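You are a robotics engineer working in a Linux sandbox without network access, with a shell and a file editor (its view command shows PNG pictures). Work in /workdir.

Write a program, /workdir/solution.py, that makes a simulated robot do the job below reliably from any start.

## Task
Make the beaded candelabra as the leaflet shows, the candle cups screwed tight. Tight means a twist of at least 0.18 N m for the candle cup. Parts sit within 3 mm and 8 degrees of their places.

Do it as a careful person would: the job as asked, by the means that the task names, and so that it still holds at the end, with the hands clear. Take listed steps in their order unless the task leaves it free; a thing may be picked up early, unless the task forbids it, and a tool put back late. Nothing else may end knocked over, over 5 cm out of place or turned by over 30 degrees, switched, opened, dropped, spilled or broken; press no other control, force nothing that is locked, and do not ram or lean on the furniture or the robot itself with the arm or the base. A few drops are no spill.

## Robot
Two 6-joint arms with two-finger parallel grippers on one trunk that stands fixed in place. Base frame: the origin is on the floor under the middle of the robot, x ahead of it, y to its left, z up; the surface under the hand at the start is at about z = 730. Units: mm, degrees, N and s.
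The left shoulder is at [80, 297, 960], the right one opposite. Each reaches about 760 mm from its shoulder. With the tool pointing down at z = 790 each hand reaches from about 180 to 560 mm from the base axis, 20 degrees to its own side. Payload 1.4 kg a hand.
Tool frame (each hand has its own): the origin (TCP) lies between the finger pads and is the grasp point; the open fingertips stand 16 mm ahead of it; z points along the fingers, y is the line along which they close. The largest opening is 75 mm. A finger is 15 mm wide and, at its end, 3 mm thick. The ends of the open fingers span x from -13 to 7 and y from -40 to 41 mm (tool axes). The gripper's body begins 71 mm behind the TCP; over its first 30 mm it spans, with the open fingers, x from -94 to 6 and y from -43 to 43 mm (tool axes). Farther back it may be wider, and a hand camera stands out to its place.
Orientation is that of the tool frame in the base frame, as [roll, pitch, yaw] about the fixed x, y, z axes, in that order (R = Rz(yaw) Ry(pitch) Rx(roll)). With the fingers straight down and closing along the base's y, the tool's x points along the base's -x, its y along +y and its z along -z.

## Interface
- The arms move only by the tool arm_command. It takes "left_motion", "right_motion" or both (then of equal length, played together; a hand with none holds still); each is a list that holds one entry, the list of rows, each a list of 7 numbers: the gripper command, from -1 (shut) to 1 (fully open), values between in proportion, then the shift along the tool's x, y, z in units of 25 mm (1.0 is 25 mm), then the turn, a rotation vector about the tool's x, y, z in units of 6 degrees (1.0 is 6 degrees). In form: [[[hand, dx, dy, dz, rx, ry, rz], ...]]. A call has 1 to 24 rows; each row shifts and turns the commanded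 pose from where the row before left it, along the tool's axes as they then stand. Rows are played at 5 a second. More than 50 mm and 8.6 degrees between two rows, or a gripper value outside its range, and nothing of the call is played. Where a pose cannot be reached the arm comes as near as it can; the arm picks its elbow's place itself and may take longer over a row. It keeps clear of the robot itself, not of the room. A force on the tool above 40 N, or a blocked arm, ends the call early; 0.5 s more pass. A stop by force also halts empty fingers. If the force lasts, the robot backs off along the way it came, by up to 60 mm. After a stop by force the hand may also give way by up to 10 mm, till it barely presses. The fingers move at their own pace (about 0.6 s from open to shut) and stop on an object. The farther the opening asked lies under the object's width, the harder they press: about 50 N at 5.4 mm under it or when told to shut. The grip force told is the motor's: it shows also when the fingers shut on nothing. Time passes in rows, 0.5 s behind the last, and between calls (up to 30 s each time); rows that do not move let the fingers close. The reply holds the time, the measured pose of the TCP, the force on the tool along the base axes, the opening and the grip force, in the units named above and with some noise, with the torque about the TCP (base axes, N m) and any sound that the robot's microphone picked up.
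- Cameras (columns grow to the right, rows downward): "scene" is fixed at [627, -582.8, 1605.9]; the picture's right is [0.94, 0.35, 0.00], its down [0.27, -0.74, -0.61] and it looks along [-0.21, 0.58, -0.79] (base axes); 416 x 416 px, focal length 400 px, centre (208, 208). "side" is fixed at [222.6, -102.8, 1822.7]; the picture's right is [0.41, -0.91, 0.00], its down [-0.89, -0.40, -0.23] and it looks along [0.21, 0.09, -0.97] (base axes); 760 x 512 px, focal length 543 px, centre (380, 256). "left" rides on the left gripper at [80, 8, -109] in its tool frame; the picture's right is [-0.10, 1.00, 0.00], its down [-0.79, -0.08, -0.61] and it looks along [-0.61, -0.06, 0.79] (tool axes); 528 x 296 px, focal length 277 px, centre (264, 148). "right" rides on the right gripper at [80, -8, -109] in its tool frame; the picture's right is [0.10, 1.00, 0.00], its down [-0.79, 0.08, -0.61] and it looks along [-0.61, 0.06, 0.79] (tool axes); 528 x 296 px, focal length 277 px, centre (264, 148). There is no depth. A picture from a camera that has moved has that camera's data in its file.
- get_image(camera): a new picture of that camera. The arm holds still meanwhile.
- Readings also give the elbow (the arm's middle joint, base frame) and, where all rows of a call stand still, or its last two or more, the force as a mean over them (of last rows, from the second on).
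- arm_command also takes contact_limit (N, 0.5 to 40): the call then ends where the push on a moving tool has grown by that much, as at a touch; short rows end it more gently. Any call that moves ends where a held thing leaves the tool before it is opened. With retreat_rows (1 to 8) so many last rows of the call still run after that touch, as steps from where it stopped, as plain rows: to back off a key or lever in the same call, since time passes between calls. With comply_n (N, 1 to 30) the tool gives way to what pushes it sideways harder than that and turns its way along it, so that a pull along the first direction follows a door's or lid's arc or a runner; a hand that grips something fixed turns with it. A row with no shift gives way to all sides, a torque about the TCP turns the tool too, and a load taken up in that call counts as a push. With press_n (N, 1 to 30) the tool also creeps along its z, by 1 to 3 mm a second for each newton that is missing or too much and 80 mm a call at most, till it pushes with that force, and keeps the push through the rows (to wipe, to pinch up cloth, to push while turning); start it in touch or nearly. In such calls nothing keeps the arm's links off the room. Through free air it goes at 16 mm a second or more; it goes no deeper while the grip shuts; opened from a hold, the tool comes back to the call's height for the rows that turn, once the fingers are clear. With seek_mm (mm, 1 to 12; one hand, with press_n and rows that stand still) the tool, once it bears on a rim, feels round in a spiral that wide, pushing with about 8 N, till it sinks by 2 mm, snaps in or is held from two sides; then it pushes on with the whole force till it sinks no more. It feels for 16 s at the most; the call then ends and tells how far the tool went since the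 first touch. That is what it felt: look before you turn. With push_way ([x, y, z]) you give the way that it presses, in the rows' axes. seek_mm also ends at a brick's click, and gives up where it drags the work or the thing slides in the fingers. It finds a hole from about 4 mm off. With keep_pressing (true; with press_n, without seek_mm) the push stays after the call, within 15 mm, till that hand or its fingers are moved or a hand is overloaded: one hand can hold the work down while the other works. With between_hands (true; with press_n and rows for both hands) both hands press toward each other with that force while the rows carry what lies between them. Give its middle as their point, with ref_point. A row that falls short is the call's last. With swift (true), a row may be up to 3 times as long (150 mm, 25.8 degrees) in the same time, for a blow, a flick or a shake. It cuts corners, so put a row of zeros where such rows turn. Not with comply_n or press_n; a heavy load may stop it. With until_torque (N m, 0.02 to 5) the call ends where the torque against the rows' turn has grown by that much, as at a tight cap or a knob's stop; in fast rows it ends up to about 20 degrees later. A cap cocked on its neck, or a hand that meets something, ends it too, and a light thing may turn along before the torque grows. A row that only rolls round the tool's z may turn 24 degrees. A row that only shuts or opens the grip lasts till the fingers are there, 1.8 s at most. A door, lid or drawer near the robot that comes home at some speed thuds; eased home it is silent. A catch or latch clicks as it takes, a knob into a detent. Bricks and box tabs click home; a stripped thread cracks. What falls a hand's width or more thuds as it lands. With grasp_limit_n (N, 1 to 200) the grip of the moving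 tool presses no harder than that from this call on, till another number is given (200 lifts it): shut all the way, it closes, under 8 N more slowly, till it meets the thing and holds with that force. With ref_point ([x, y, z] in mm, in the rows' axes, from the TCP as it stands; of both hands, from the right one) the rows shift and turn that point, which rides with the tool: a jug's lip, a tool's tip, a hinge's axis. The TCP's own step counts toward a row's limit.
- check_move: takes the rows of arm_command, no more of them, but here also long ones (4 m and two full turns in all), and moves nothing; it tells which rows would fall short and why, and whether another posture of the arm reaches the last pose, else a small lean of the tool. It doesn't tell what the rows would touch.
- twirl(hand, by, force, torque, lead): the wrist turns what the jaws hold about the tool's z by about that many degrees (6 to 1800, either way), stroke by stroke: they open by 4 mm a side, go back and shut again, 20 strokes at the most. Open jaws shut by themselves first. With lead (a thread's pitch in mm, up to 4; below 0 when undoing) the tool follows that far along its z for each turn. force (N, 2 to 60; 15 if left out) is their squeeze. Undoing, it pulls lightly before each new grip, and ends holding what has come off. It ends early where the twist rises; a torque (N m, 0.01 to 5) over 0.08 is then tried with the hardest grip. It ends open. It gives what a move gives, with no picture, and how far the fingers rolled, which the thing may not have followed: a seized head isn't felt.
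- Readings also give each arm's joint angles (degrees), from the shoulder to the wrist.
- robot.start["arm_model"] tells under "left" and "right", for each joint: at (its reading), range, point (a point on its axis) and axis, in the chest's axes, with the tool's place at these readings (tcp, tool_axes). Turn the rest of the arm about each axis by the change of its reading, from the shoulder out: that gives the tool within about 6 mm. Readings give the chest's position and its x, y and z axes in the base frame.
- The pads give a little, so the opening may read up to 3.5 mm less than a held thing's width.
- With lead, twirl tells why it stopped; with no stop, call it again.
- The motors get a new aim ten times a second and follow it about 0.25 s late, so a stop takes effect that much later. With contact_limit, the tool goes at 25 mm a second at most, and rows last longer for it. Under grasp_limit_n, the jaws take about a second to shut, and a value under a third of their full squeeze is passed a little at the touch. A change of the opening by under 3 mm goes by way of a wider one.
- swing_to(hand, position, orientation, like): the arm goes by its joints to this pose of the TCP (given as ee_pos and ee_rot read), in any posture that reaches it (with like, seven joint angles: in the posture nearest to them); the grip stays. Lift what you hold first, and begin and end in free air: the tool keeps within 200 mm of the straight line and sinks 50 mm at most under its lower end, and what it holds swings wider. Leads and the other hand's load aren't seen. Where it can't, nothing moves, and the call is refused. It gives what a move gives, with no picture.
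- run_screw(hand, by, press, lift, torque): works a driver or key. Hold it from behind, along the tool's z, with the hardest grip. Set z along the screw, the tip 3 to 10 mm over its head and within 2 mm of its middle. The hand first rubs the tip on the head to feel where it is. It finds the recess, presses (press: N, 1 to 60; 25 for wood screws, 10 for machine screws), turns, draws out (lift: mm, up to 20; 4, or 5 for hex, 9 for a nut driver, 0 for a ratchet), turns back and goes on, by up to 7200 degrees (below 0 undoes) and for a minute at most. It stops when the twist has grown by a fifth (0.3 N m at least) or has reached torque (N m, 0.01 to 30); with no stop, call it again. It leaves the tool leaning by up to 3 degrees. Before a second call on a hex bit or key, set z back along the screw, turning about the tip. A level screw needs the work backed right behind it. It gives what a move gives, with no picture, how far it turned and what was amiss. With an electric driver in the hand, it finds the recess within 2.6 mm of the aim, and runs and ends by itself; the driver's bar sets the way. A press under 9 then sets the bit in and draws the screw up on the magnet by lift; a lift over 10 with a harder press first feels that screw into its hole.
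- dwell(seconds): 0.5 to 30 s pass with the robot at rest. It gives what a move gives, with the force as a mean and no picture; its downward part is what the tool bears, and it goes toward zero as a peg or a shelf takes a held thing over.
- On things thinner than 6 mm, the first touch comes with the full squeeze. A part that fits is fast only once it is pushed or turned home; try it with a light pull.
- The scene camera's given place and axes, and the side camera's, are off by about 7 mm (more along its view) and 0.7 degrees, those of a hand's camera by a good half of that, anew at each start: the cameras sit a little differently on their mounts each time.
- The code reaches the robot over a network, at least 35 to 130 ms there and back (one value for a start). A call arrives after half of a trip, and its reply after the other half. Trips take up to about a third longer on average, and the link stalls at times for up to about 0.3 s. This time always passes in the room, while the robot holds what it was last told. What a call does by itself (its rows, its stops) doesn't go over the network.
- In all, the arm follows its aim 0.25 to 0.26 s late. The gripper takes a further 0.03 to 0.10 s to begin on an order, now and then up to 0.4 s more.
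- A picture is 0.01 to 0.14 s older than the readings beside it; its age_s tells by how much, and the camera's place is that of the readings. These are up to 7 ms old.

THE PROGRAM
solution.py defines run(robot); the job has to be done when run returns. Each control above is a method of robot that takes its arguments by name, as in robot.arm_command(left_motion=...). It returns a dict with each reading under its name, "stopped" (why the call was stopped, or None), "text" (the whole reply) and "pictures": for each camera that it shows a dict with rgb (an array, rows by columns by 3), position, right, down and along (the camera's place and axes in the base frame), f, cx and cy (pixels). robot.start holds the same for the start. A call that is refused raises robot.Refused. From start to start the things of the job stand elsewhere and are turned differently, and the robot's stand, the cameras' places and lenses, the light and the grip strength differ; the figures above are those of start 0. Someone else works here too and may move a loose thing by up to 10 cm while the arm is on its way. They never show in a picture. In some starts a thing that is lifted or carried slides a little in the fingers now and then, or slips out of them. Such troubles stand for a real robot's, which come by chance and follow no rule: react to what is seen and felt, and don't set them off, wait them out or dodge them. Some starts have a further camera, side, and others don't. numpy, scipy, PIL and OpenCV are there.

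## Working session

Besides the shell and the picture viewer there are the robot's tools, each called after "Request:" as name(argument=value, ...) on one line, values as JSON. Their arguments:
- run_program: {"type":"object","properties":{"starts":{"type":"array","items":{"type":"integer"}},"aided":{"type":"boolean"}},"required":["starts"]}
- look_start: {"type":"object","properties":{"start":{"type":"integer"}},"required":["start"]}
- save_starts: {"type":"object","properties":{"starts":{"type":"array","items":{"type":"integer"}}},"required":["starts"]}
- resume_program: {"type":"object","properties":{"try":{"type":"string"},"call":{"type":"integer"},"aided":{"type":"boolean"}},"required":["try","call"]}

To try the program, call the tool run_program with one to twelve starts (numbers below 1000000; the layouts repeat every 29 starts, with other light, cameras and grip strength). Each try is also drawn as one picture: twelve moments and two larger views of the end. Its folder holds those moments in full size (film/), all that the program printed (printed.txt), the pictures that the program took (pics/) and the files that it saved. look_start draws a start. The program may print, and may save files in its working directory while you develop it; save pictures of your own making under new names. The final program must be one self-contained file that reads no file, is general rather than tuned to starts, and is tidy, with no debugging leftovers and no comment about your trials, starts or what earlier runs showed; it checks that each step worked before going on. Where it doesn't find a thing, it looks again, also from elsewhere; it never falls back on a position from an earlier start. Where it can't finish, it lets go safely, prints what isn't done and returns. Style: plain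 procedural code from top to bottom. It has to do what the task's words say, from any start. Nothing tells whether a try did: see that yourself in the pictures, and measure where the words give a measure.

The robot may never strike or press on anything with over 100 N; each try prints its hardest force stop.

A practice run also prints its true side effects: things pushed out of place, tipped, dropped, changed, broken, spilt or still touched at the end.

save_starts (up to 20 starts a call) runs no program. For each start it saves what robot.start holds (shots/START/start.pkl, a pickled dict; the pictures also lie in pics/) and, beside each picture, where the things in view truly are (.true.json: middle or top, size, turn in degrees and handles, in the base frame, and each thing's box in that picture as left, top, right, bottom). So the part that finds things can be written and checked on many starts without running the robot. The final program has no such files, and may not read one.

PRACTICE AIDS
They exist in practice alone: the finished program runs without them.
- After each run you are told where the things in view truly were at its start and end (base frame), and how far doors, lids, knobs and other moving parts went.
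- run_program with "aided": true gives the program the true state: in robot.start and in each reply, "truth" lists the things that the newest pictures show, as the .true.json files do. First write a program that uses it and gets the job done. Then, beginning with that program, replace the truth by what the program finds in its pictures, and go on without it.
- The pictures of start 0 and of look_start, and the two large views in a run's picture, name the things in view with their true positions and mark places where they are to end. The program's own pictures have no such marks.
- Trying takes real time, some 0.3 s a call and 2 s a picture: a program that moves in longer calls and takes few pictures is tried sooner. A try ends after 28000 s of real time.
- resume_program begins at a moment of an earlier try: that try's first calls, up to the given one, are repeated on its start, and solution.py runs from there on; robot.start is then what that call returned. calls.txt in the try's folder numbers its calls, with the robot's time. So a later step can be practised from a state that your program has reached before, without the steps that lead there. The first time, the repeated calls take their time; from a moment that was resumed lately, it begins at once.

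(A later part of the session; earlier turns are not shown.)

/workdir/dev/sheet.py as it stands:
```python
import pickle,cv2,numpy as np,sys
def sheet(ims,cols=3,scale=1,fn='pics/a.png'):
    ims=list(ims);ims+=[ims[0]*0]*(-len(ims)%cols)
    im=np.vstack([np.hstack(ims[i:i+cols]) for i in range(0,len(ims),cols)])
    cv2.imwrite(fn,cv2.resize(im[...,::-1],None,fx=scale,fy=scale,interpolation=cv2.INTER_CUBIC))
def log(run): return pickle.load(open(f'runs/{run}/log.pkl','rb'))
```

Request:
run_program(starts=[1,3,5,6,11,15,16,18,21,27,31,36])

```text
start 1: the program ran to its end; ended at 57 s after 52 calls; force stops 0; side effects: none; picture: runs/009_start1/film.png
truly, at the start (base frame, mm): blue round bead middle [382.0, 180.0, 743.0], turned -56.0 degrees; white disc bead middle [555.0, -276.0, 745.0], turned 34.0 degrees; orange barrel bead middle [369.0, -24.0, 742.0], turned 57.0 degrees; drip dish middle [499.0, 299.0, 735.0], turned 110.0 degrees; green large round bead middle [645.0, -96.0, 752.0], turned -10.0 degrees; white disc bead middle [578.0, 161.0, 745.0], turned 178.0 degrees; red lantern bead middle [359.0, -126.0, 740.0], turned 45.0 degrees; orange barrel bead middle [412.0, 54.0, 751.0], turned 31.0 degrees; red lantern bead middle [646.0, -10.0, 749.0], turned -72.0 degrees; blue round bead middle [457.0, -47.0, 749.0], turned -16.0 degrees; drip dish middle [666.0, 277.0, 735.0], turned 106.0 degrees; blue round bead middle [453.0, -259.0, 749.0], turned -12.0 degrees; white disc bead middle [348.0, 70.0, 736.0], turned 14.0 degrees; orange barrel bead middle [574.0, -416.0, 742.0], turned 100.0 degrees; drip dish middle [537.0, -206.0, 744.0], turned 90.0 degrees; candle cup middle [444.0, -160.0, 757.0], turned -178.0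 degrees
truly, at the end (base frame, mm): blue round bead middle [382.0, 180.0, 743.0], turned -56.0 degrees; white disc bead middle [555.0, -276.0, 745.0], turned 34.0 degrees; orange barrel bead middle [369.0, -24.0, 742.0], turned 57.0 degrees; drip dish middle [499.0, 299.0, 735.0], turned 110.0 degrees; green large round bead middle [645.0, -96.0, 752.0], turned -10.0 degrees; white disc bead middle [578.0, 161.0, 745.0], turned 178.0 degrees; red lantern bead middle [359.0, -126.0, 740.0], turned 45.0 degrees; orange barrel bead middle [412.0, 54.0, 751.0], turned 31.0 degrees; red lantern bead middle [646.0, -10.0, 749.0], turned -72.0 degrees; blue round bead middle [457.0, -47.0, 749.0], turned -16.0 degrees; drip dish middle [666.0, 277.0, 735.0], turned 106.0 degrees; blue round bead middle [453.0, -259.0, 749.0], turned -12.0 degrees; white disc bead middle [348.0, 70.0, 736.0], turned 14.0 degrees; orange barrel bead middle [574.0, -416.0, 742.0], turned 100.0 degrees; drip dish middle [537.0, -206.0, 744.0], turned 90.0 degrees; candle cup middle [444.0, -160.0, 757.0], turned -178.0 degrees

start 3: the program ran to its end; ended at 55 s after 52 calls; force stops 0; side effects: none; picture: runs/009_start3/film.png
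truly, at the start (base frame, mm): blue round bead middle [466.0, 219.0, 749.0], turned 87.0 degrees; white disc bead middle [702.0, -277.0, 736.0], turned 51.0 degrees; orange barrel bead middle [624.0, -8.0, 751.0], turned -90.0 degrees; drip dish middle [568.0, 409.0, 735.0], turned -41.0 degrees; green large round bead middle [436.0, -136.0, 752.0], turned -133.0 degrees; white disc bead middle [637.0, 99.0, 745.0], turned 104.0 degrees; red lantern bead middle [449.0, -30.0, 749.0], turned 20.0 degrees; orange barrel bead middle [414.0, 56.0, 751.0], turned 95.0 degrees; red lantern bead middle [612.0, -313.0, 740.0], turned -1.0 degrees; blue round bead middle [336.0, 73.0, 740.0], turned -50.0 degrees; drip dish middle [633.0, 163.0, 744.0], turned -79.0 degrees; blue round bead middle [344.0, 6.0, 740.0], turned -133.0 degrees; white disc bead middle [440.0, 136.0, 745.0], turned -146.0 degrees; orange barrel bead middle [794.0, -199.0, 742.0], turned 18.0 degrees; drip dish middle [516.0, -325.0, 735.0], turned 159.0 degrees; candle cup middle [359.0, -134.0, 748.0], turned -45.0 degrees
truly, at the end (base frame, mm): blue round bead middle [466.0, 219.0, 749.0], turned 87.0 degrees; white disc bead middle [702.0, -277.0, 736.0], turned 51.0 degrees; orange barrel bead middle [624.0, -8.0, 751.0], turned -90.0 degrees; drip dish middle [568.0, 409.0, 735.0], turned -41.0 degrees; green large round bead middle [436.0, -136.0, 752.0], turned -133.0 degrees; white disc bead middle [637.0, 99.0, 745.0], turned 104.0 degrees; red lantern bead middle [449.0, -30.0, 749.0], turned 20.0 degrees; orange barrel bead middle [414.0, 56.0, 751.0], turned 95.0 degrees; red lantern bead middle [612.0, -313.0, 740.0], turned -1.0 degrees; blue round bead middle [336.0,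 73.0, 740.0], turned -50.0 degrees; drip dish middle [633.0, 163.0, 744.0], turned -79.0 degrees; blue round bead middle [344.0, 6.0, 740.0], turned -133.0 degrees; white disc bead middle [440.0, 136.0, 745.0], turned -146.0 degrees; orange barrel bead middle [794.0, -199.0, 742.0], turned 18.0 degrees; drip dish middle [516.0, -325.0, 735.0], turned 159.0 degrees; candle cup middle [359.0, -134.0, 748.0], turned -45.0 degrees

start 5: the program ran to its end; ended at 56 s after 52 calls; force stops 0; side effects: none; picture: runs/009_start5/film.png
truly, at the start (base frame, mm): blue round bead middle [421.0, 57.0, 749.0], turned 91.0 degrees; white disc bead middle [598.0, -134.0, 745.0], turned 105.0 degrees; orange barrel bead middle [460.0, -159.0, 751.0], turned 133.0 degrees; drip dish middle [346.0, 25.0, 735.0], turned 131.0 degrees; green large round bead middle [597.0, -299.0, 752.0], turned -104.0 degrees; white disc bead middle [743.0, 210.0, 736.0], turned -138.0 degrees; red lantern bead middle [455.0, -337.0, 749.0], turned -113.0 degrees; orange barrel bead middle [373.0, 191.0, 740.0], turned -81.0 degrees; red lantern bead middle [447.0, -96.0, 749.0], turned -103.0 degrees; blue round bead middle [487.0, 133.0, 749.0], turned 31.0 degrees; drip dish middle [635.0, 126.0, 744.0], turned -6.0 degrees; blue round bead middle [638.0, -187.0, 749.0], turned -64.0 degrees; white disc bead middle [438.0, 138.0, 745.0], turned 107.0 degrees; orange barrel bead middle [514.0, -209.0, 751.0], turned 54.0 degrees; drip dish middle [640.0, -404.0, 735.0], turned 35.0 degrees; candle cup middle [397.0, -414.0, 748.0], turned 67.0 degrees
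truly, at the end (base frame, mm): blue round bead middle [421.0, 57.0, 749.0], turned 91.0 degrees; white disc bead middle [598.0, -134.0, 745.0], turned 105.0 degrees; orange barrel bead middle [460.0, -159.0, 751.0], turned 133.0 degrees; drip dish middle [346.0, 25.0, 735.0], turned 131.0 degrees; green large round bead middle [597.0, -299.0, 752.0], turned -104.0 degrees; white disc bead middle [743.0, 210.0, 736.0], turned -138.0 degrees; red lantern bead middle [455.0, -337.0, 749.0], turned -113.0 degrees; orange barrel bead middle [373.0, 191.0, 740.0], turned -81.0 degrees; red lantern bead middle [447.0, -96.0, 749.0], turned -103.0 degrees; blue round bead middle [487.0, 133.0, 749.0], turned 31.0 degrees; drip dish middle [635.0, 126.0, 744.0], turned -6.0 degrees; blue round bead middle [638.0, -187.0, 749.0], turned -64.0 degrees; white disc bead middle [438.0, 138.0, 745.0], turned 107.0 degrees; orange barrel bead middle [514.0, -209.0, 751.0], turned 54.0 degrees; drip dish middle [640.0, -404.0, 735.0], turned 35.0 degrees; candle cup middle [397.0, -414.0, 748.0], turned 67.0 degrees

start 6: the program ran to its end; ended at 61 s after 52 calls; force stops 0; side effects: none; picture: runs/009_start6/film.png
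truly, at the start (base frame, mm): blue round bead middle [350.0, 43.0, 740.0], turned -76.0 degrees; white disc bead middle [557.0, -321.0, 736.0], turned 122.0 degrees; orange barrel bead middle [532.0, 313.0, 751.0], turned 134.0 degrees; drip dish middle [544.0, 414.0, 735.0], turned -173.0 degrees; green large round bead middle [380.0, -298.0, 743.0], turned -139.0 degrees; white disc bead middle [636.0, 44.0, 745.0], turned -90.0 degrees; red lantern bead middle [440.0, 38.0, 749.0], turned 178.0 degrees; orange barrel bead middle [698.0, 381.0, 742.0], turned 69.0 degrees; red lantern bead middle [382.0, -162.0, 742.0], turned 55.0 degrees; blue round bead middle [460.0, 393.0, 740.0], turned 67.0 degrees; drip dish middle [754.0, 298.0, 735.0], turned 44.0 degrees; blue round bead middle [730.0, -281.0, 740.0], turned -73.0 degrees; white disc bead middle [344.0, 239.0, 736.0], turned 75.0 degrees; orange barrel bead middle [414.0, -75.0, 751.0], turned -90.0 degrees; drip dish middle [476.0, -120.0, 744.0], turned 34.0 degrees; candle cup middle [649.0, -35.0, 757.0], turned 5.0 degrees
truly, at the end (base frame, mm): blue round bead middle [350.0, 43.0, 740.0], turned -76.0 degrees; white disc bead middle [557.0, -321.0, 736.0], turned 122.0 degrees; orange barrel bead middle [532.0, 313.0, 751.0], turned 134.0 degrees; drip dish middle [544.0, 414.0, 735.0], turned -173.0 degrees; green large round bead middle [380.0, -298.0, 743.0], turned -139.0 degrees; white disc bead middle [636.0, 44.0, 745.0], turned -90.0 degrees; red lantern bead middle [440.0, 38.0, 749.0], turned 178.0 degrees; orange barrel bead middle [698.0, 381.0, 742.0], turned 69.0 degrees; red lantern bead middle [382.0, -162.0, 742.0], turned 55.0 degrees; blue round bead middle [460.0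, 393.0, 740.0], turned 67.0 degrees; drip dish middle [754.0, 298.0, 735.0], turned 44.0 degrees; blue round bead middle [730.0, -281.0, 740.0], turned -73.0 degrees; white disc bead middle [344.0, 239.0, 736.0], turned 75.0 degrees; orange barrel bead middle [414.0, -75.0, 751.0], turned -90.0 degrees; drip dish middle [476.0, -120.0, 744.0], turned 34.0 degrees; candle cup middle [649.0, -35.0, 757.0], turned 5.0 degrees

start 11: the program ran to its end; ended at 59 s after 52 calls; force stops 0; side effects: none; picture: runs/009_start11/film.png
truly, at the start (base frame, mm): blue round bead middle [353.0, 161.0, 740.0], turned -83.0 degrees; white disc bead middle [536.0, -164.0, 745.0], turned 55.0 degrees; orange barrel bead middle [420.0, 168.0, 751.0], turned 126.0 degrees; drip dish middle [740.0, 293.0, 735.0], turned 171.0 degrees; green large round bead middle [337.0, -25.0, 743.0], turned -81.0 degrees; white disc bead middle [425.0, 404.0, 736.0], turned 116.0 degrees; red lantern bead middle [443.0, -227.0, 749.0], turned -159.0 degrees; orange barrel bead middle [629.0, 270.0, 751.0], turned 38.0 degrees; red lantern bead middle [295.0, -93.0, 740.0], turned 5.0 degrees; blue round bead middle [551.0, 255.0, 749.0], turned 103.0 degrees; drip dish middle [426.0, 243.0, 744.0], turned 49.0 degrees; blue round bead middle [387.0, -297.0, 740.0], turned -65.0 degrees; white disc bead middle [446.0, -99.0, 745.0], turned 12.0 degrees; orange barrel bead middle [502.0, -214.0, 751.0], turned 12.0 degrees; drip dish middle [637.0, -329.0, 735.0], turned 134.0 degrees; candle cup middle [608.0, -133.0, 757.0], turned -173.0 degrees
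truly, at the end (base frame, mm): blue round bead middle [353.0, 161.0, 740.0], turned -83.0 degrees; white disc bead middle [536.0, -164.0, 745.0], turned 55.0 degrees; orange barrel bead middle [420.0, 168.0, 751.0], turned 126.0 degrees; drip dish middle [740.0, 293.0, 735.0], turned 171.0 degrees; green large round bead middle [337.0, -25.0, 743.0], turned -81.0 degrees; white disc bead middle [425.0, 404.0, 736.0], turned 116.0 degrees; red lantern bead middle [443.0, -227.0, 749.0], turned -159.0 degrees; orange barrel bead middle [629.0, 270.0, 751.0], turned 38.0 degrees; red lantern bead middle [295.0, -93.0, 740.0], turned 5.0 degrees; blue round bead middle [551.0, 255.0, 749.0], turned 103.0 degrees; drip dish middle [426.0, 243.0, 744.0], turned 49.0 degrees; blue round bead middle [387.0, -297.0, 740.0], turned -65.0 degrees; white disc bead middle [446.0, -99.0, 745.0], turned 12.0 degrees; orange barrel bead middle [502.0, -214.0, 751.0], turned 12.0 degrees; drip dish middle [637.0, -329.0, 735.0], turned 134.0 degrees; candle cup middle [608.0, -133.0, 757.0], turned -173.0 degrees

start 15: the program ran to its end; ended at 57 s after 52 calls; force stops 0; side effects: none; picture: runs/009_start15/film.png
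truly, at the start (base frame, mm): blue round bead middle [444.0, 359.0, 749.0], turned -116.0 degrees; white disc bead middle [344.0, -204.0, 736.0], turned 167.0 degrees; orange barrel bead middle [615.0, 44.0, 751.0], turned -66.0 degrees; drip dish middle [595.0, 450.0, 735.0], turned 69.0 degrees; green large round bead middle [589.0, -221.0, 746.0], turned 80.0 degrees; white disc bead middle [328.0, 272.0, 736.0], turned -97.0 degrees; red lantern bead middle [428.0, -173.0, 749.0], turned -90.0 degrees; orange barrel bead middle [608.0, 340.0, 751.0], turned -2.0 degrees; red lantern bead middle [333.0, -130.0, 740.0], turned 31.0 degrees; blue round bead middle [362.0, 184.0, 740.0], turned 148.0 degrees; drip dish middle [463.0, 452.0, 735.0], turned 87.0 degrees; blue round bead middle [611.0, -104.0, 749.0], turned 62.0 degrees; white disc bead middle [440.0, 227.0, 745.0], turned -9.0 degrees; orange barrel bead middle [620.0, -11.0, 751.0], turned -58.0 degrees; drip dish middle [435.0, -86.0, 744.0], turned -40.0 degrees; candle cup middle [726.0, -152.0, 748.0], turned 88.0 degrees
truly, at the end (base frame, mm): blue round bead middle [444.0, 359.0, 749.0], turned -116.0 degrees; white disc bead middle [344.0, -204.0, 736.0], turned 167.0 degrees; orange barrel bead middle [615.0, 44.0, 751.0], turned -66.0 degrees; drip dish middle [595.0, 450.0, 735.0], turned 69.0 degrees; green large round bead middle [589.0, -221.0, 746.0], turned 80.0 degrees; white disc bead middle [328.0, 272.0, 736.0], turned -97.0 degrees; red lantern bead middle [428.0, -173.0, 749.0], turned -90.0 degrees; orange barrel bead middle [608.0, 340.0, 751.0], turned -2.0 degrees; red lantern bead middle [333.0, -130.0, 740.0], turned 31.0 degrees; blue round bead middle [362.0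, 184.0, 740.0], turned 148.0 degrees; drip dish middle [463.0, 452.0, 735.0], turned 87.0 degrees; blue round bead middle [611.0, -104.0, 749.0], turned 62.0 degrees; white disc bead middle [440.0, 227.0, 745.0], turned -9.0 degrees; orange barrel bead middle [620.0, -11.0, 751.0], turned -58.0 degrees; drip dish middle [435.0, -86.0, 744.0], turned -40.0 degrees; candle cup middle [726.0, -152.0, 748.0], turned 88.0 degrees

start 16: the program ran to its end; ended at 56 s after 52 calls; force stops 0; side effects: none; picture: runs/009_start16/film.png
truly, at the start (base frame, mm): blue round bead middle [643.0, 34.0, 749.0], turned -160.0 degrees; white disc bead middle [738.0, -247.0, 736.0], turned 17.0 degrees; orange barrel bead middle [765.0, 302.0, 742.0], turned -117.0 degrees; drip dish middle [634.0, 171.0, 744.0], turned 156.0 degrees; green large round bead middle [503.0, -299.0, 743.0], turned -48.0 degrees; white disc bead middle [438.0, 245.0, 745.0], turned 74.0 degrees; red lantern bead middle [353.0, 119.0, 740.0], turned 35.0 degrees; orange barrel bead middle [574.0, 270.0, 751.0], turned -93.0 degrees; red lantern bead middle [459.0, 157.0, 749.0], turned -168.0 degrees; blue round bead middle [706.0, 336.0, 740.0], turned 124.0 degrees; drip dish middle [331.0, -40.0, 735.0], turned -97.0 degrees; blue round bead middle [626.0, -153.0, 749.0], turned -66.0 degrees; white disc bead middle [574.0, 383.0, 736.0], turned 133.0 degrees; orange barrel bead middle [383.0, -304.0, 742.0], turned 112.0 degrees; drip dish middle [432.0, -137.0, 744.0], turned -27.0 degrees; candle cup middle [576.0, -298.0, 748.0], turned -132.0 degrees
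truly, at the end (base frame, mm): blue round bead middle [643.0, 34.0, 749.0], turned -160.0 degrees; white disc bead middle [738.0, -247.0, 736.0], turned 17.0 degrees; orange barrel bead middle [765.0, 302.0, 742.0], turned -117.0 degrees; drip dish middle [634.0, 171.0, 744.0], turned 156.0 degrees; green large round bead middle [503.0, -299.0, 743.0], turned -48.0 degrees; white disc bead middle [438.0, 245.0, 745.0], turned 74.0 degrees; red lantern bead middle [353.0, 119.0, 740.0], turned 35.0 degrees; orange barrel bead middle [574.0, 270.0, 751.0], turned -93.0 degrees; red lantern bead middle [459.0, 157.0, 749.0], turned -168.0 degrees; blue round bead middle [706.0, 336.0, 740.0], turned 124.0 degrees; drip dish middle [331.0, -40.0, 735.0], turned -97.0 degrees; blue round bead middle [626.0, -153.0, 749.0], turned -66.0 degrees; white disc bead middle [574.0, 383.0, 736.0], turned 133.0 degrees; orange barrel bead middle [383.0, -304.0, 742.0], turned 112.0 degrees; drip dish middle [432.0, -137.0, 744.0], turned -27.0 degrees; candle cup middle [576.0, -298.0, 748.0], turned -132.0 degrees

start 18: the program ran to its end; ended at 55 s after 52 calls; force stops 0; side effects: none; picture: runs/009_start18/film.png
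truly, at the start (base frame, mm): blue round bead middle [431.0, -47.0, 749.0], turned -81.0 degrees; white disc bead middle [321.0, -62.0, 736.0], turned 157.0 degrees; orange barrel bead middle [476.0, 366.0, 742.0], turned -73.0 degrees; drip dish middle [567.0, 281.0, 744.0], turned -107.0 degrees; green large round bead middle [452.0, -172.0, 752.0], turned 100.0 degrees; white disc bead middle [416.0, 302.0, 745.0], turned -73.0 degrees; red lantern bead middle [519.0, -225.0, 749.0], turned 24.0 degrees; orange barrel bead middle [561.0, 372.0, 740.0], turned 177.0 degrees; red lantern bead middle [629.0, 119.0, 749.0], turned -15.0 degrees; blue round bead middle [379.0, 43.0, 740.0], turned 127.0 degrees; drip dish middle [342.0, 119.0, 735.0], turned -62.0 degrees; blue round bead middle [593.0, -101.0, 749.0], turned 4.0 degrees; white disc bead middle [442.0, 171.0, 745.0], turned 30.0 degrees; orange barrel bead middle [568.0, -324.0, 742.0], turned 164.0 degrees; drip dish middle [624.0, -34.0, 744.0], turned -104.0 degrees; candle cup middle [444.0, -228.0, 757.0], turned 34.0 degrees
truly, at the end (base frame, mm): blue round bead middle [431.0, -47.0, 749.0], turned -81.0 degrees; white disc bead middle [321.0, -62.0, 736.0], turned 157.0 degrees; orange barrel bead middle [476.0, 366.0, 742.0], turned -73.0 degrees; drip dish middle [567.0, 281.0, 744.0], turned -107.0 degrees; green large round bead middle [452.0, -172.0, 752.0], turned 100.0 degrees; white disc bead middle [416.0, 302.0, 745.0], turned -73.0 degrees; red lantern bead middle [519.0, -225.0, 749.0], turned 24.0 degrees; orange barrel bead middle [561.0, 372.0, 740.0], turned 177.0 degrees; red lantern bead middle [629.0, 119.0, 749.0], turned -15.0 degrees; blue round bead middle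 [379.0, 43.0, 740.0], turned 127.0 degrees; drip dish middle [342.0, 119.0, 735.0], turned -62.0 degrees; blue round bead middle [593.0, -101.0, 749.0], turned 4.0 degrees; white disc bead middle [442.0, 171.0, 745.0], turned 30.0 degrees; orange barrel bead middle [568.0, -324.0, 742.0], turned 164.0 degrees; drip dish middle [624.0, -34.0, 744.0], turned -104.0 degrees; candle cup middle [444.0, -228.0, 757.0], turned 34.0 degrees

start 21: the program ran to its end; ended at 56 s after 52 calls; force stops 0; side effects: none; picture: runs/009_start21/film.png
truly, at the start (base frame, mm): blue round bead middle [687.0, -32.0, 749.0], turned 102.0 degrees; white disc bead middle [488.0, -359.0, 736.0], turned 170.0 degrees; orange barrel bead middle [580.0, 170.0, 751.0], turned 1.0 degrees; drip dish middle [474.0, 236.0, 744.0], turned 126.0 degrees; green large round bead middle [691.0, -322.0, 743.0], turned -154.0 degrees; white disc bead middle [668.0, 24.0, 745.0], turned -31.0 degrees; red lantern bead middle [397.0, -13.0, 740.0], turned 165.0 degrees; orange barrel bead middle [421.0, 327.0, 742.0], turned -119.0 degrees; red lantern bead middle [352.0, -172.0, 740.0], turned 35.0 degrees; blue round bead middle [474.0, 163.0, 749.0], turned 52.0 degrees; drip dish middle [677.0, 367.0, 735.0], turned 151.0 degrees; blue round bead middle [548.0, -364.0, 740.0], turned 13.0 degrees; white disc bead middle [498.0, 337.0, 736.0], turned -159.0 degrees; orange barrel bead middle [534.0, -273.0, 751.0], turned 91.0 degrees; drip dish middle [546.0, -225.0, 744.0], turned -4.0 degrees; candle cup middle [484.0, -138.0, 757.0], turned 111.0 degrees
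truly, at the end (base frame, mm): blue round bead middle [687.0, -32.0, 749.0], turned 102.0 degrees; white disc bead middle [488.0, -359.0, 736.0], turned 170.0 degrees; orange barrel bead middle [580.0, 170.0, 751.0], turned 1.0 degrees; drip dish middle [474.0, 236.0, 744.0], turned 126.0 degrees; green large round bead middle [691.0, -322.0, 743.0], turned -154.0 degrees; white disc bead middle [668.0, 24.0, 745.0], turned -31.0 degrees; red lantern bead middle [397.0, -13.0, 740.0], turned 165.0 degrees; orange barrel bead middle [421.0, 327.0, 742.0], turned -119.0 degrees; red lantern bead middle [352.0, -172.0, 740.0], turned 35.0 degrees; blue round bead middle [474.0, 163.0, 749.0], turned 52.0 degrees; drip dish middle [677.0, 367.0, 735.0], turned 151.0 degrees; blue round bead middle [548.0, -364.0, 740.0], turned 13.0 degrees; white disc bead middle [498.0, 337.0, 736.0], turned -159.0 degrees; orange barrel bead middle [534.0, -273.0, 751.0], turned 91.0 degrees; drip dish middle [546.0, -225.0, 744.0], turned -4.0 degrees; candle cup middle [484.0, -138.0, 757.0], turned 111.0 degrees

start 27: the program ran to its end; ended at 57 s after 52 calls; force stops 0; side effects: none; picture: runs/009_start27/film.png
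truly, at the start (base frame, mm): blue round bead middle [471.0, 234.0, 749.0], turned -50.0 degrees; white disc bead middle [631.0, -223.0, 745.0], turned -142.0 degrees; orange barrel bead middle [336.0, 153.0, 742.0], turned -172.0 degrees; drip dish middle [510.0, 342.0, 735.0], turned -39.0 degrees; green large round bead middle [357.0, -174.0, 743.0], turned 51.0 degrees; white disc bead middle [642.0, 38.0, 745.0], turned -42.0 degrees; red lantern bead middle [604.0, -102.0, 749.0], turned 11.0 degrees; orange barrel bead middle [414.0, 225.0, 751.0], turned 47.0 degrees; red lantern bead middle [698.0, -323.0, 740.0], turned 127.0 degrees; blue round bead middle [707.0, 257.0, 740.0], turned -142.0 degrees; drip dish middle [548.0, 204.0, 744.0], turned -105.0 degrees; blue round bead middle [428.0, -283.0, 749.0], turned 77.0 degrees; white disc bead middle [427.0, -178.0, 745.0], turned 142.0 degrees; orange barrel bead middle [419.0, -368.0, 742.0], turned 23.0 degrees; drip dish middle [335.0, -70.0, 735.0], turned 110.0 degrees; candle cup middle [596.0, -286.0, 757.0], turned 97.0 degrees
truly, at the end (base frame, mm): blue round bead middle [471.0, 234.0, 749.0], turned -50.0 degrees; white disc bead middle [631.0, -223.0, 745.0], turned -142.0 degrees; orange barrel bead middle [336.0, 153.0, 742.0], turned -172.0 degrees; drip dish middle [510.0, 342.0, 735.0], turned -39.0 degrees; green large round bead middle [357.0, -174.0, 743.0], turned 51.0 degrees; white disc bead middle [642.0, 38.0, 745.0], turned -42.0 degrees; red lantern bead middle [604.0, -102.0, 749.0], turned 11.0 degrees; orange barrel bead middle [414.0, 225.0, 751.0], turned 47.0 degrees; red lantern bead middle [698.0, -323.0, 740.0], turned 127.0 degrees; blue round bead middle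 [707.0, 257.0, 740.0], turned -142.0 degrees; drip dish middle [548.0, 204.0, 744.0], turned -105.0 degrees; blue round bead middle [428.0, -283.0, 749.0], turned 77.0 degrees; white disc bead middle [427.0, -178.0, 745.0], turned 142.0 degrees; orange barrel bead middle [419.0, -368.0, 742.0], turned 23.0 degrees; drip dish middle [335.0, -70.0, 735.0], turned 110.0 degrees; candle cup middle [596.0, -286.0, 757.0], turned 97.0 degrees

start 31: the program ran to its end; ended at 56 s after 52 calls; force stops 0; side effects: none; picture: runs/009_start31/film.png
truly, at the start (base frame, mm): blue round bead middle [593.0, 95.0, 749.0], turned 103.0 degrees; white disc bead middle [321.0, -224.0, 736.0], turned 176.0 degrees; orange barrel bead middle [373.0, 123.0, 742.0], turned -62.0 degrees; drip dish middle [436.0, 103.0, 744.0], turned -90.0 degrees; green large round bead middle [632.0, -301.0, 752.0], turned -77.0 degrees; white disc bead middle [474.0, 311.0, 736.0], turned -112.0 degrees; red lantern bead middle [546.0, -207.0, 749.0], turned -7.0 degrees; orange barrel bead middle [632.0, -48.0, 751.0], turned -105.0 degrees; red lantern bead middle [443.0, -198.0, 749.0], turned -9.0 degrees; blue round bead middle [542.0, 212.0, 749.0], turned 8.0 degrees; drip dish middle [358.0, 37.0, 735.0], turned 112.0 degrees; blue round bead middle [436.0, -390.0, 740.0], turned -11.0 degrees; white disc bead middle [452.0, 202.0, 745.0], turned -177.0 degrees; orange barrel bead middle [360.0, -94.0, 742.0], turned -48.0 degrees; drip dish middle [437.0, -123.0, 744.0], turned 127.0 degrees; candle cup middle [274.0, -139.0, 748.0], turned -155.0 degrees
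truly, at the end (base frame, mm): blue round bead middle [593.0, 95.0, 749.0], turned 103.0 degrees; white disc bead middle [321.0, -224.0, 736.0], turned 176.0 degrees; orange barrel bead middle [373.0, 123.0, 742.0], turned -62.0 degrees; drip dish middle [436.0, 103.0, 744.0], turned -90.0 degrees; green large round bead middle [632.0, -301.0, 752.0], turned -77.0 degrees; white disc bead middle [474.0, 311.0, 736.0], turned -112.0 degrees; red lantern bead middle [546.0, -207.0, 749.0], turned -7.0 degrees; orange barrel bead middle [632.0, -48.0, 751.0], turned -105.0 degrees; red lantern bead middle [443.0, -198.0, 749.0], turned -9.0 degrees; blue round bead middle [542.0, 212.0, 749.0], turned 8.0 degrees; drip dish middle [358.0, 37.0, 735.0], turned 112.0 degrees; blue round bead middle [436.0, -390.0, 740.0], turned -11.0 degrees; white disc bead middle [452.0, 202.0, 745.0], turned -177.0 degrees; orange barrel bead middle [360.0, -94.0, 742.0], turned -48.0 degrees; drip dish middle [437.0, -123.0, 744.0], turned 127.0 degrees; candle cup middle [274.0, -139.0, 748.0], turned -155.0 degrees

start 36: the program ran to its end; ended at 56 s after 52 calls; force stops 0; side effects: none; picture: runs/009_start36/film.png
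truly, at the start (base frame, mm): blue round bead middle [627.0, -107.0, 749.0], turned 91.0 degrees; white disc bead middle [308.0, -232.0, 736.0], turned 68.0 degrees; orange barrel bead middle [413.0, -37.0, 751.0], turned -117.0 degrees; drip dish middle [631.0, 93.0, 744.0], turned 112.0 degrees; green large round bead middle [553.0, -375.0, 743.0], turned -146.0 degrees; white disc bead middle [624.0, 320.0, 736.0], turned -136.0 degrees; red lantern bead middle [628.0, -426.0, 740.0], turned 83.0 degrees; orange barrel bead middle [618.0, 194.0, 751.0], turned -174.0 degrees; red lantern bead middle [460.0, -170.0, 749.0], turned -176.0 degrees; blue round bead middle [486.0, 314.0, 740.0], turned -176.0 degrees; drip dish middle [338.0, -21.0, 735.0], turned -18.0 degrees; blue round bead middle [461.0, -94.0, 749.0], turned 12.0 degrees; white disc bead middle [427.0, 169.0, 745.0], turned 10.0 degrees; orange barrel bead middle [429.0, -332.0, 751.0], turned 31.0 degrees; drip dish middle [355.0, -98.0, 735.0], turned 80.0 degrees; candle cup middle [508.0, -427.0, 748.0], turned -110.0 degrees
truly, at the end (base frame, mm): blue round bead middle [627.0, -107.0, 749.0], turned 91.0 degrees; white disc bead middle [308.0, -232.0, 736.0], turned 68.0 degrees; orange barrel bead middle [413.0, -37.0, 751.0], turned -117.0 degrees; drip dish middle [631.0, 93.0, 744.0], turned 112.0 degrees; green large round bead middle [553.0, -375.0, 743.0], turned -146.0 degrees; white disc bead middle [624.0, 320.0, 736.0], turned -136.0 degrees; red lantern bead middle [628.0, -426.0, 740.0], turned 83.0 degrees; orange barrel bead middle [618.0, 194.0, 751.0], turned -174.0 degrees; red lantern bead middle [460.0, -170.0, 749.0], turned -176.0 degrees; blue round bead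 middle [486.0, 314.0, 740.0], turned -176.0 degrees; drip dish middle [338.0, -21.0, 735.0], turned -18.0 degrees; blue round bead middle [461.0, -94.0, 749.0], turned 12.0 degrees; white disc bead middle [427.0, 169.0, 745.0], turned 10.0 degrees; orange barrel bead middle [429.0, -332.0, 751.0], turned 31.0 degrees; drip dish middle [355.0, -98.0, 735.0], turned 80.0 degrees; candle cup middle [508.0, -427.0, 748.0], turned -110.0 degrees
```

```bash
cd /workdir; cat runs/009_*/out.txt 2>/dev/null | head
```

```text
(no output)
```

```bash
cd /workdir; python3 - <<'E'
import sys;sys.path.insert(0,'dev')
from sheet import *
ims=[]
for i,s in enumerate((1,3,5,6,11,15,16,18,21,27,31,36)):
    L=log(f'009_start{s}');ims.append(L[(i%12)+12*(i%2)]['pic']['rgb'][::-1,::-1])
sheet(ims)
E
```

```text
(no output)
```

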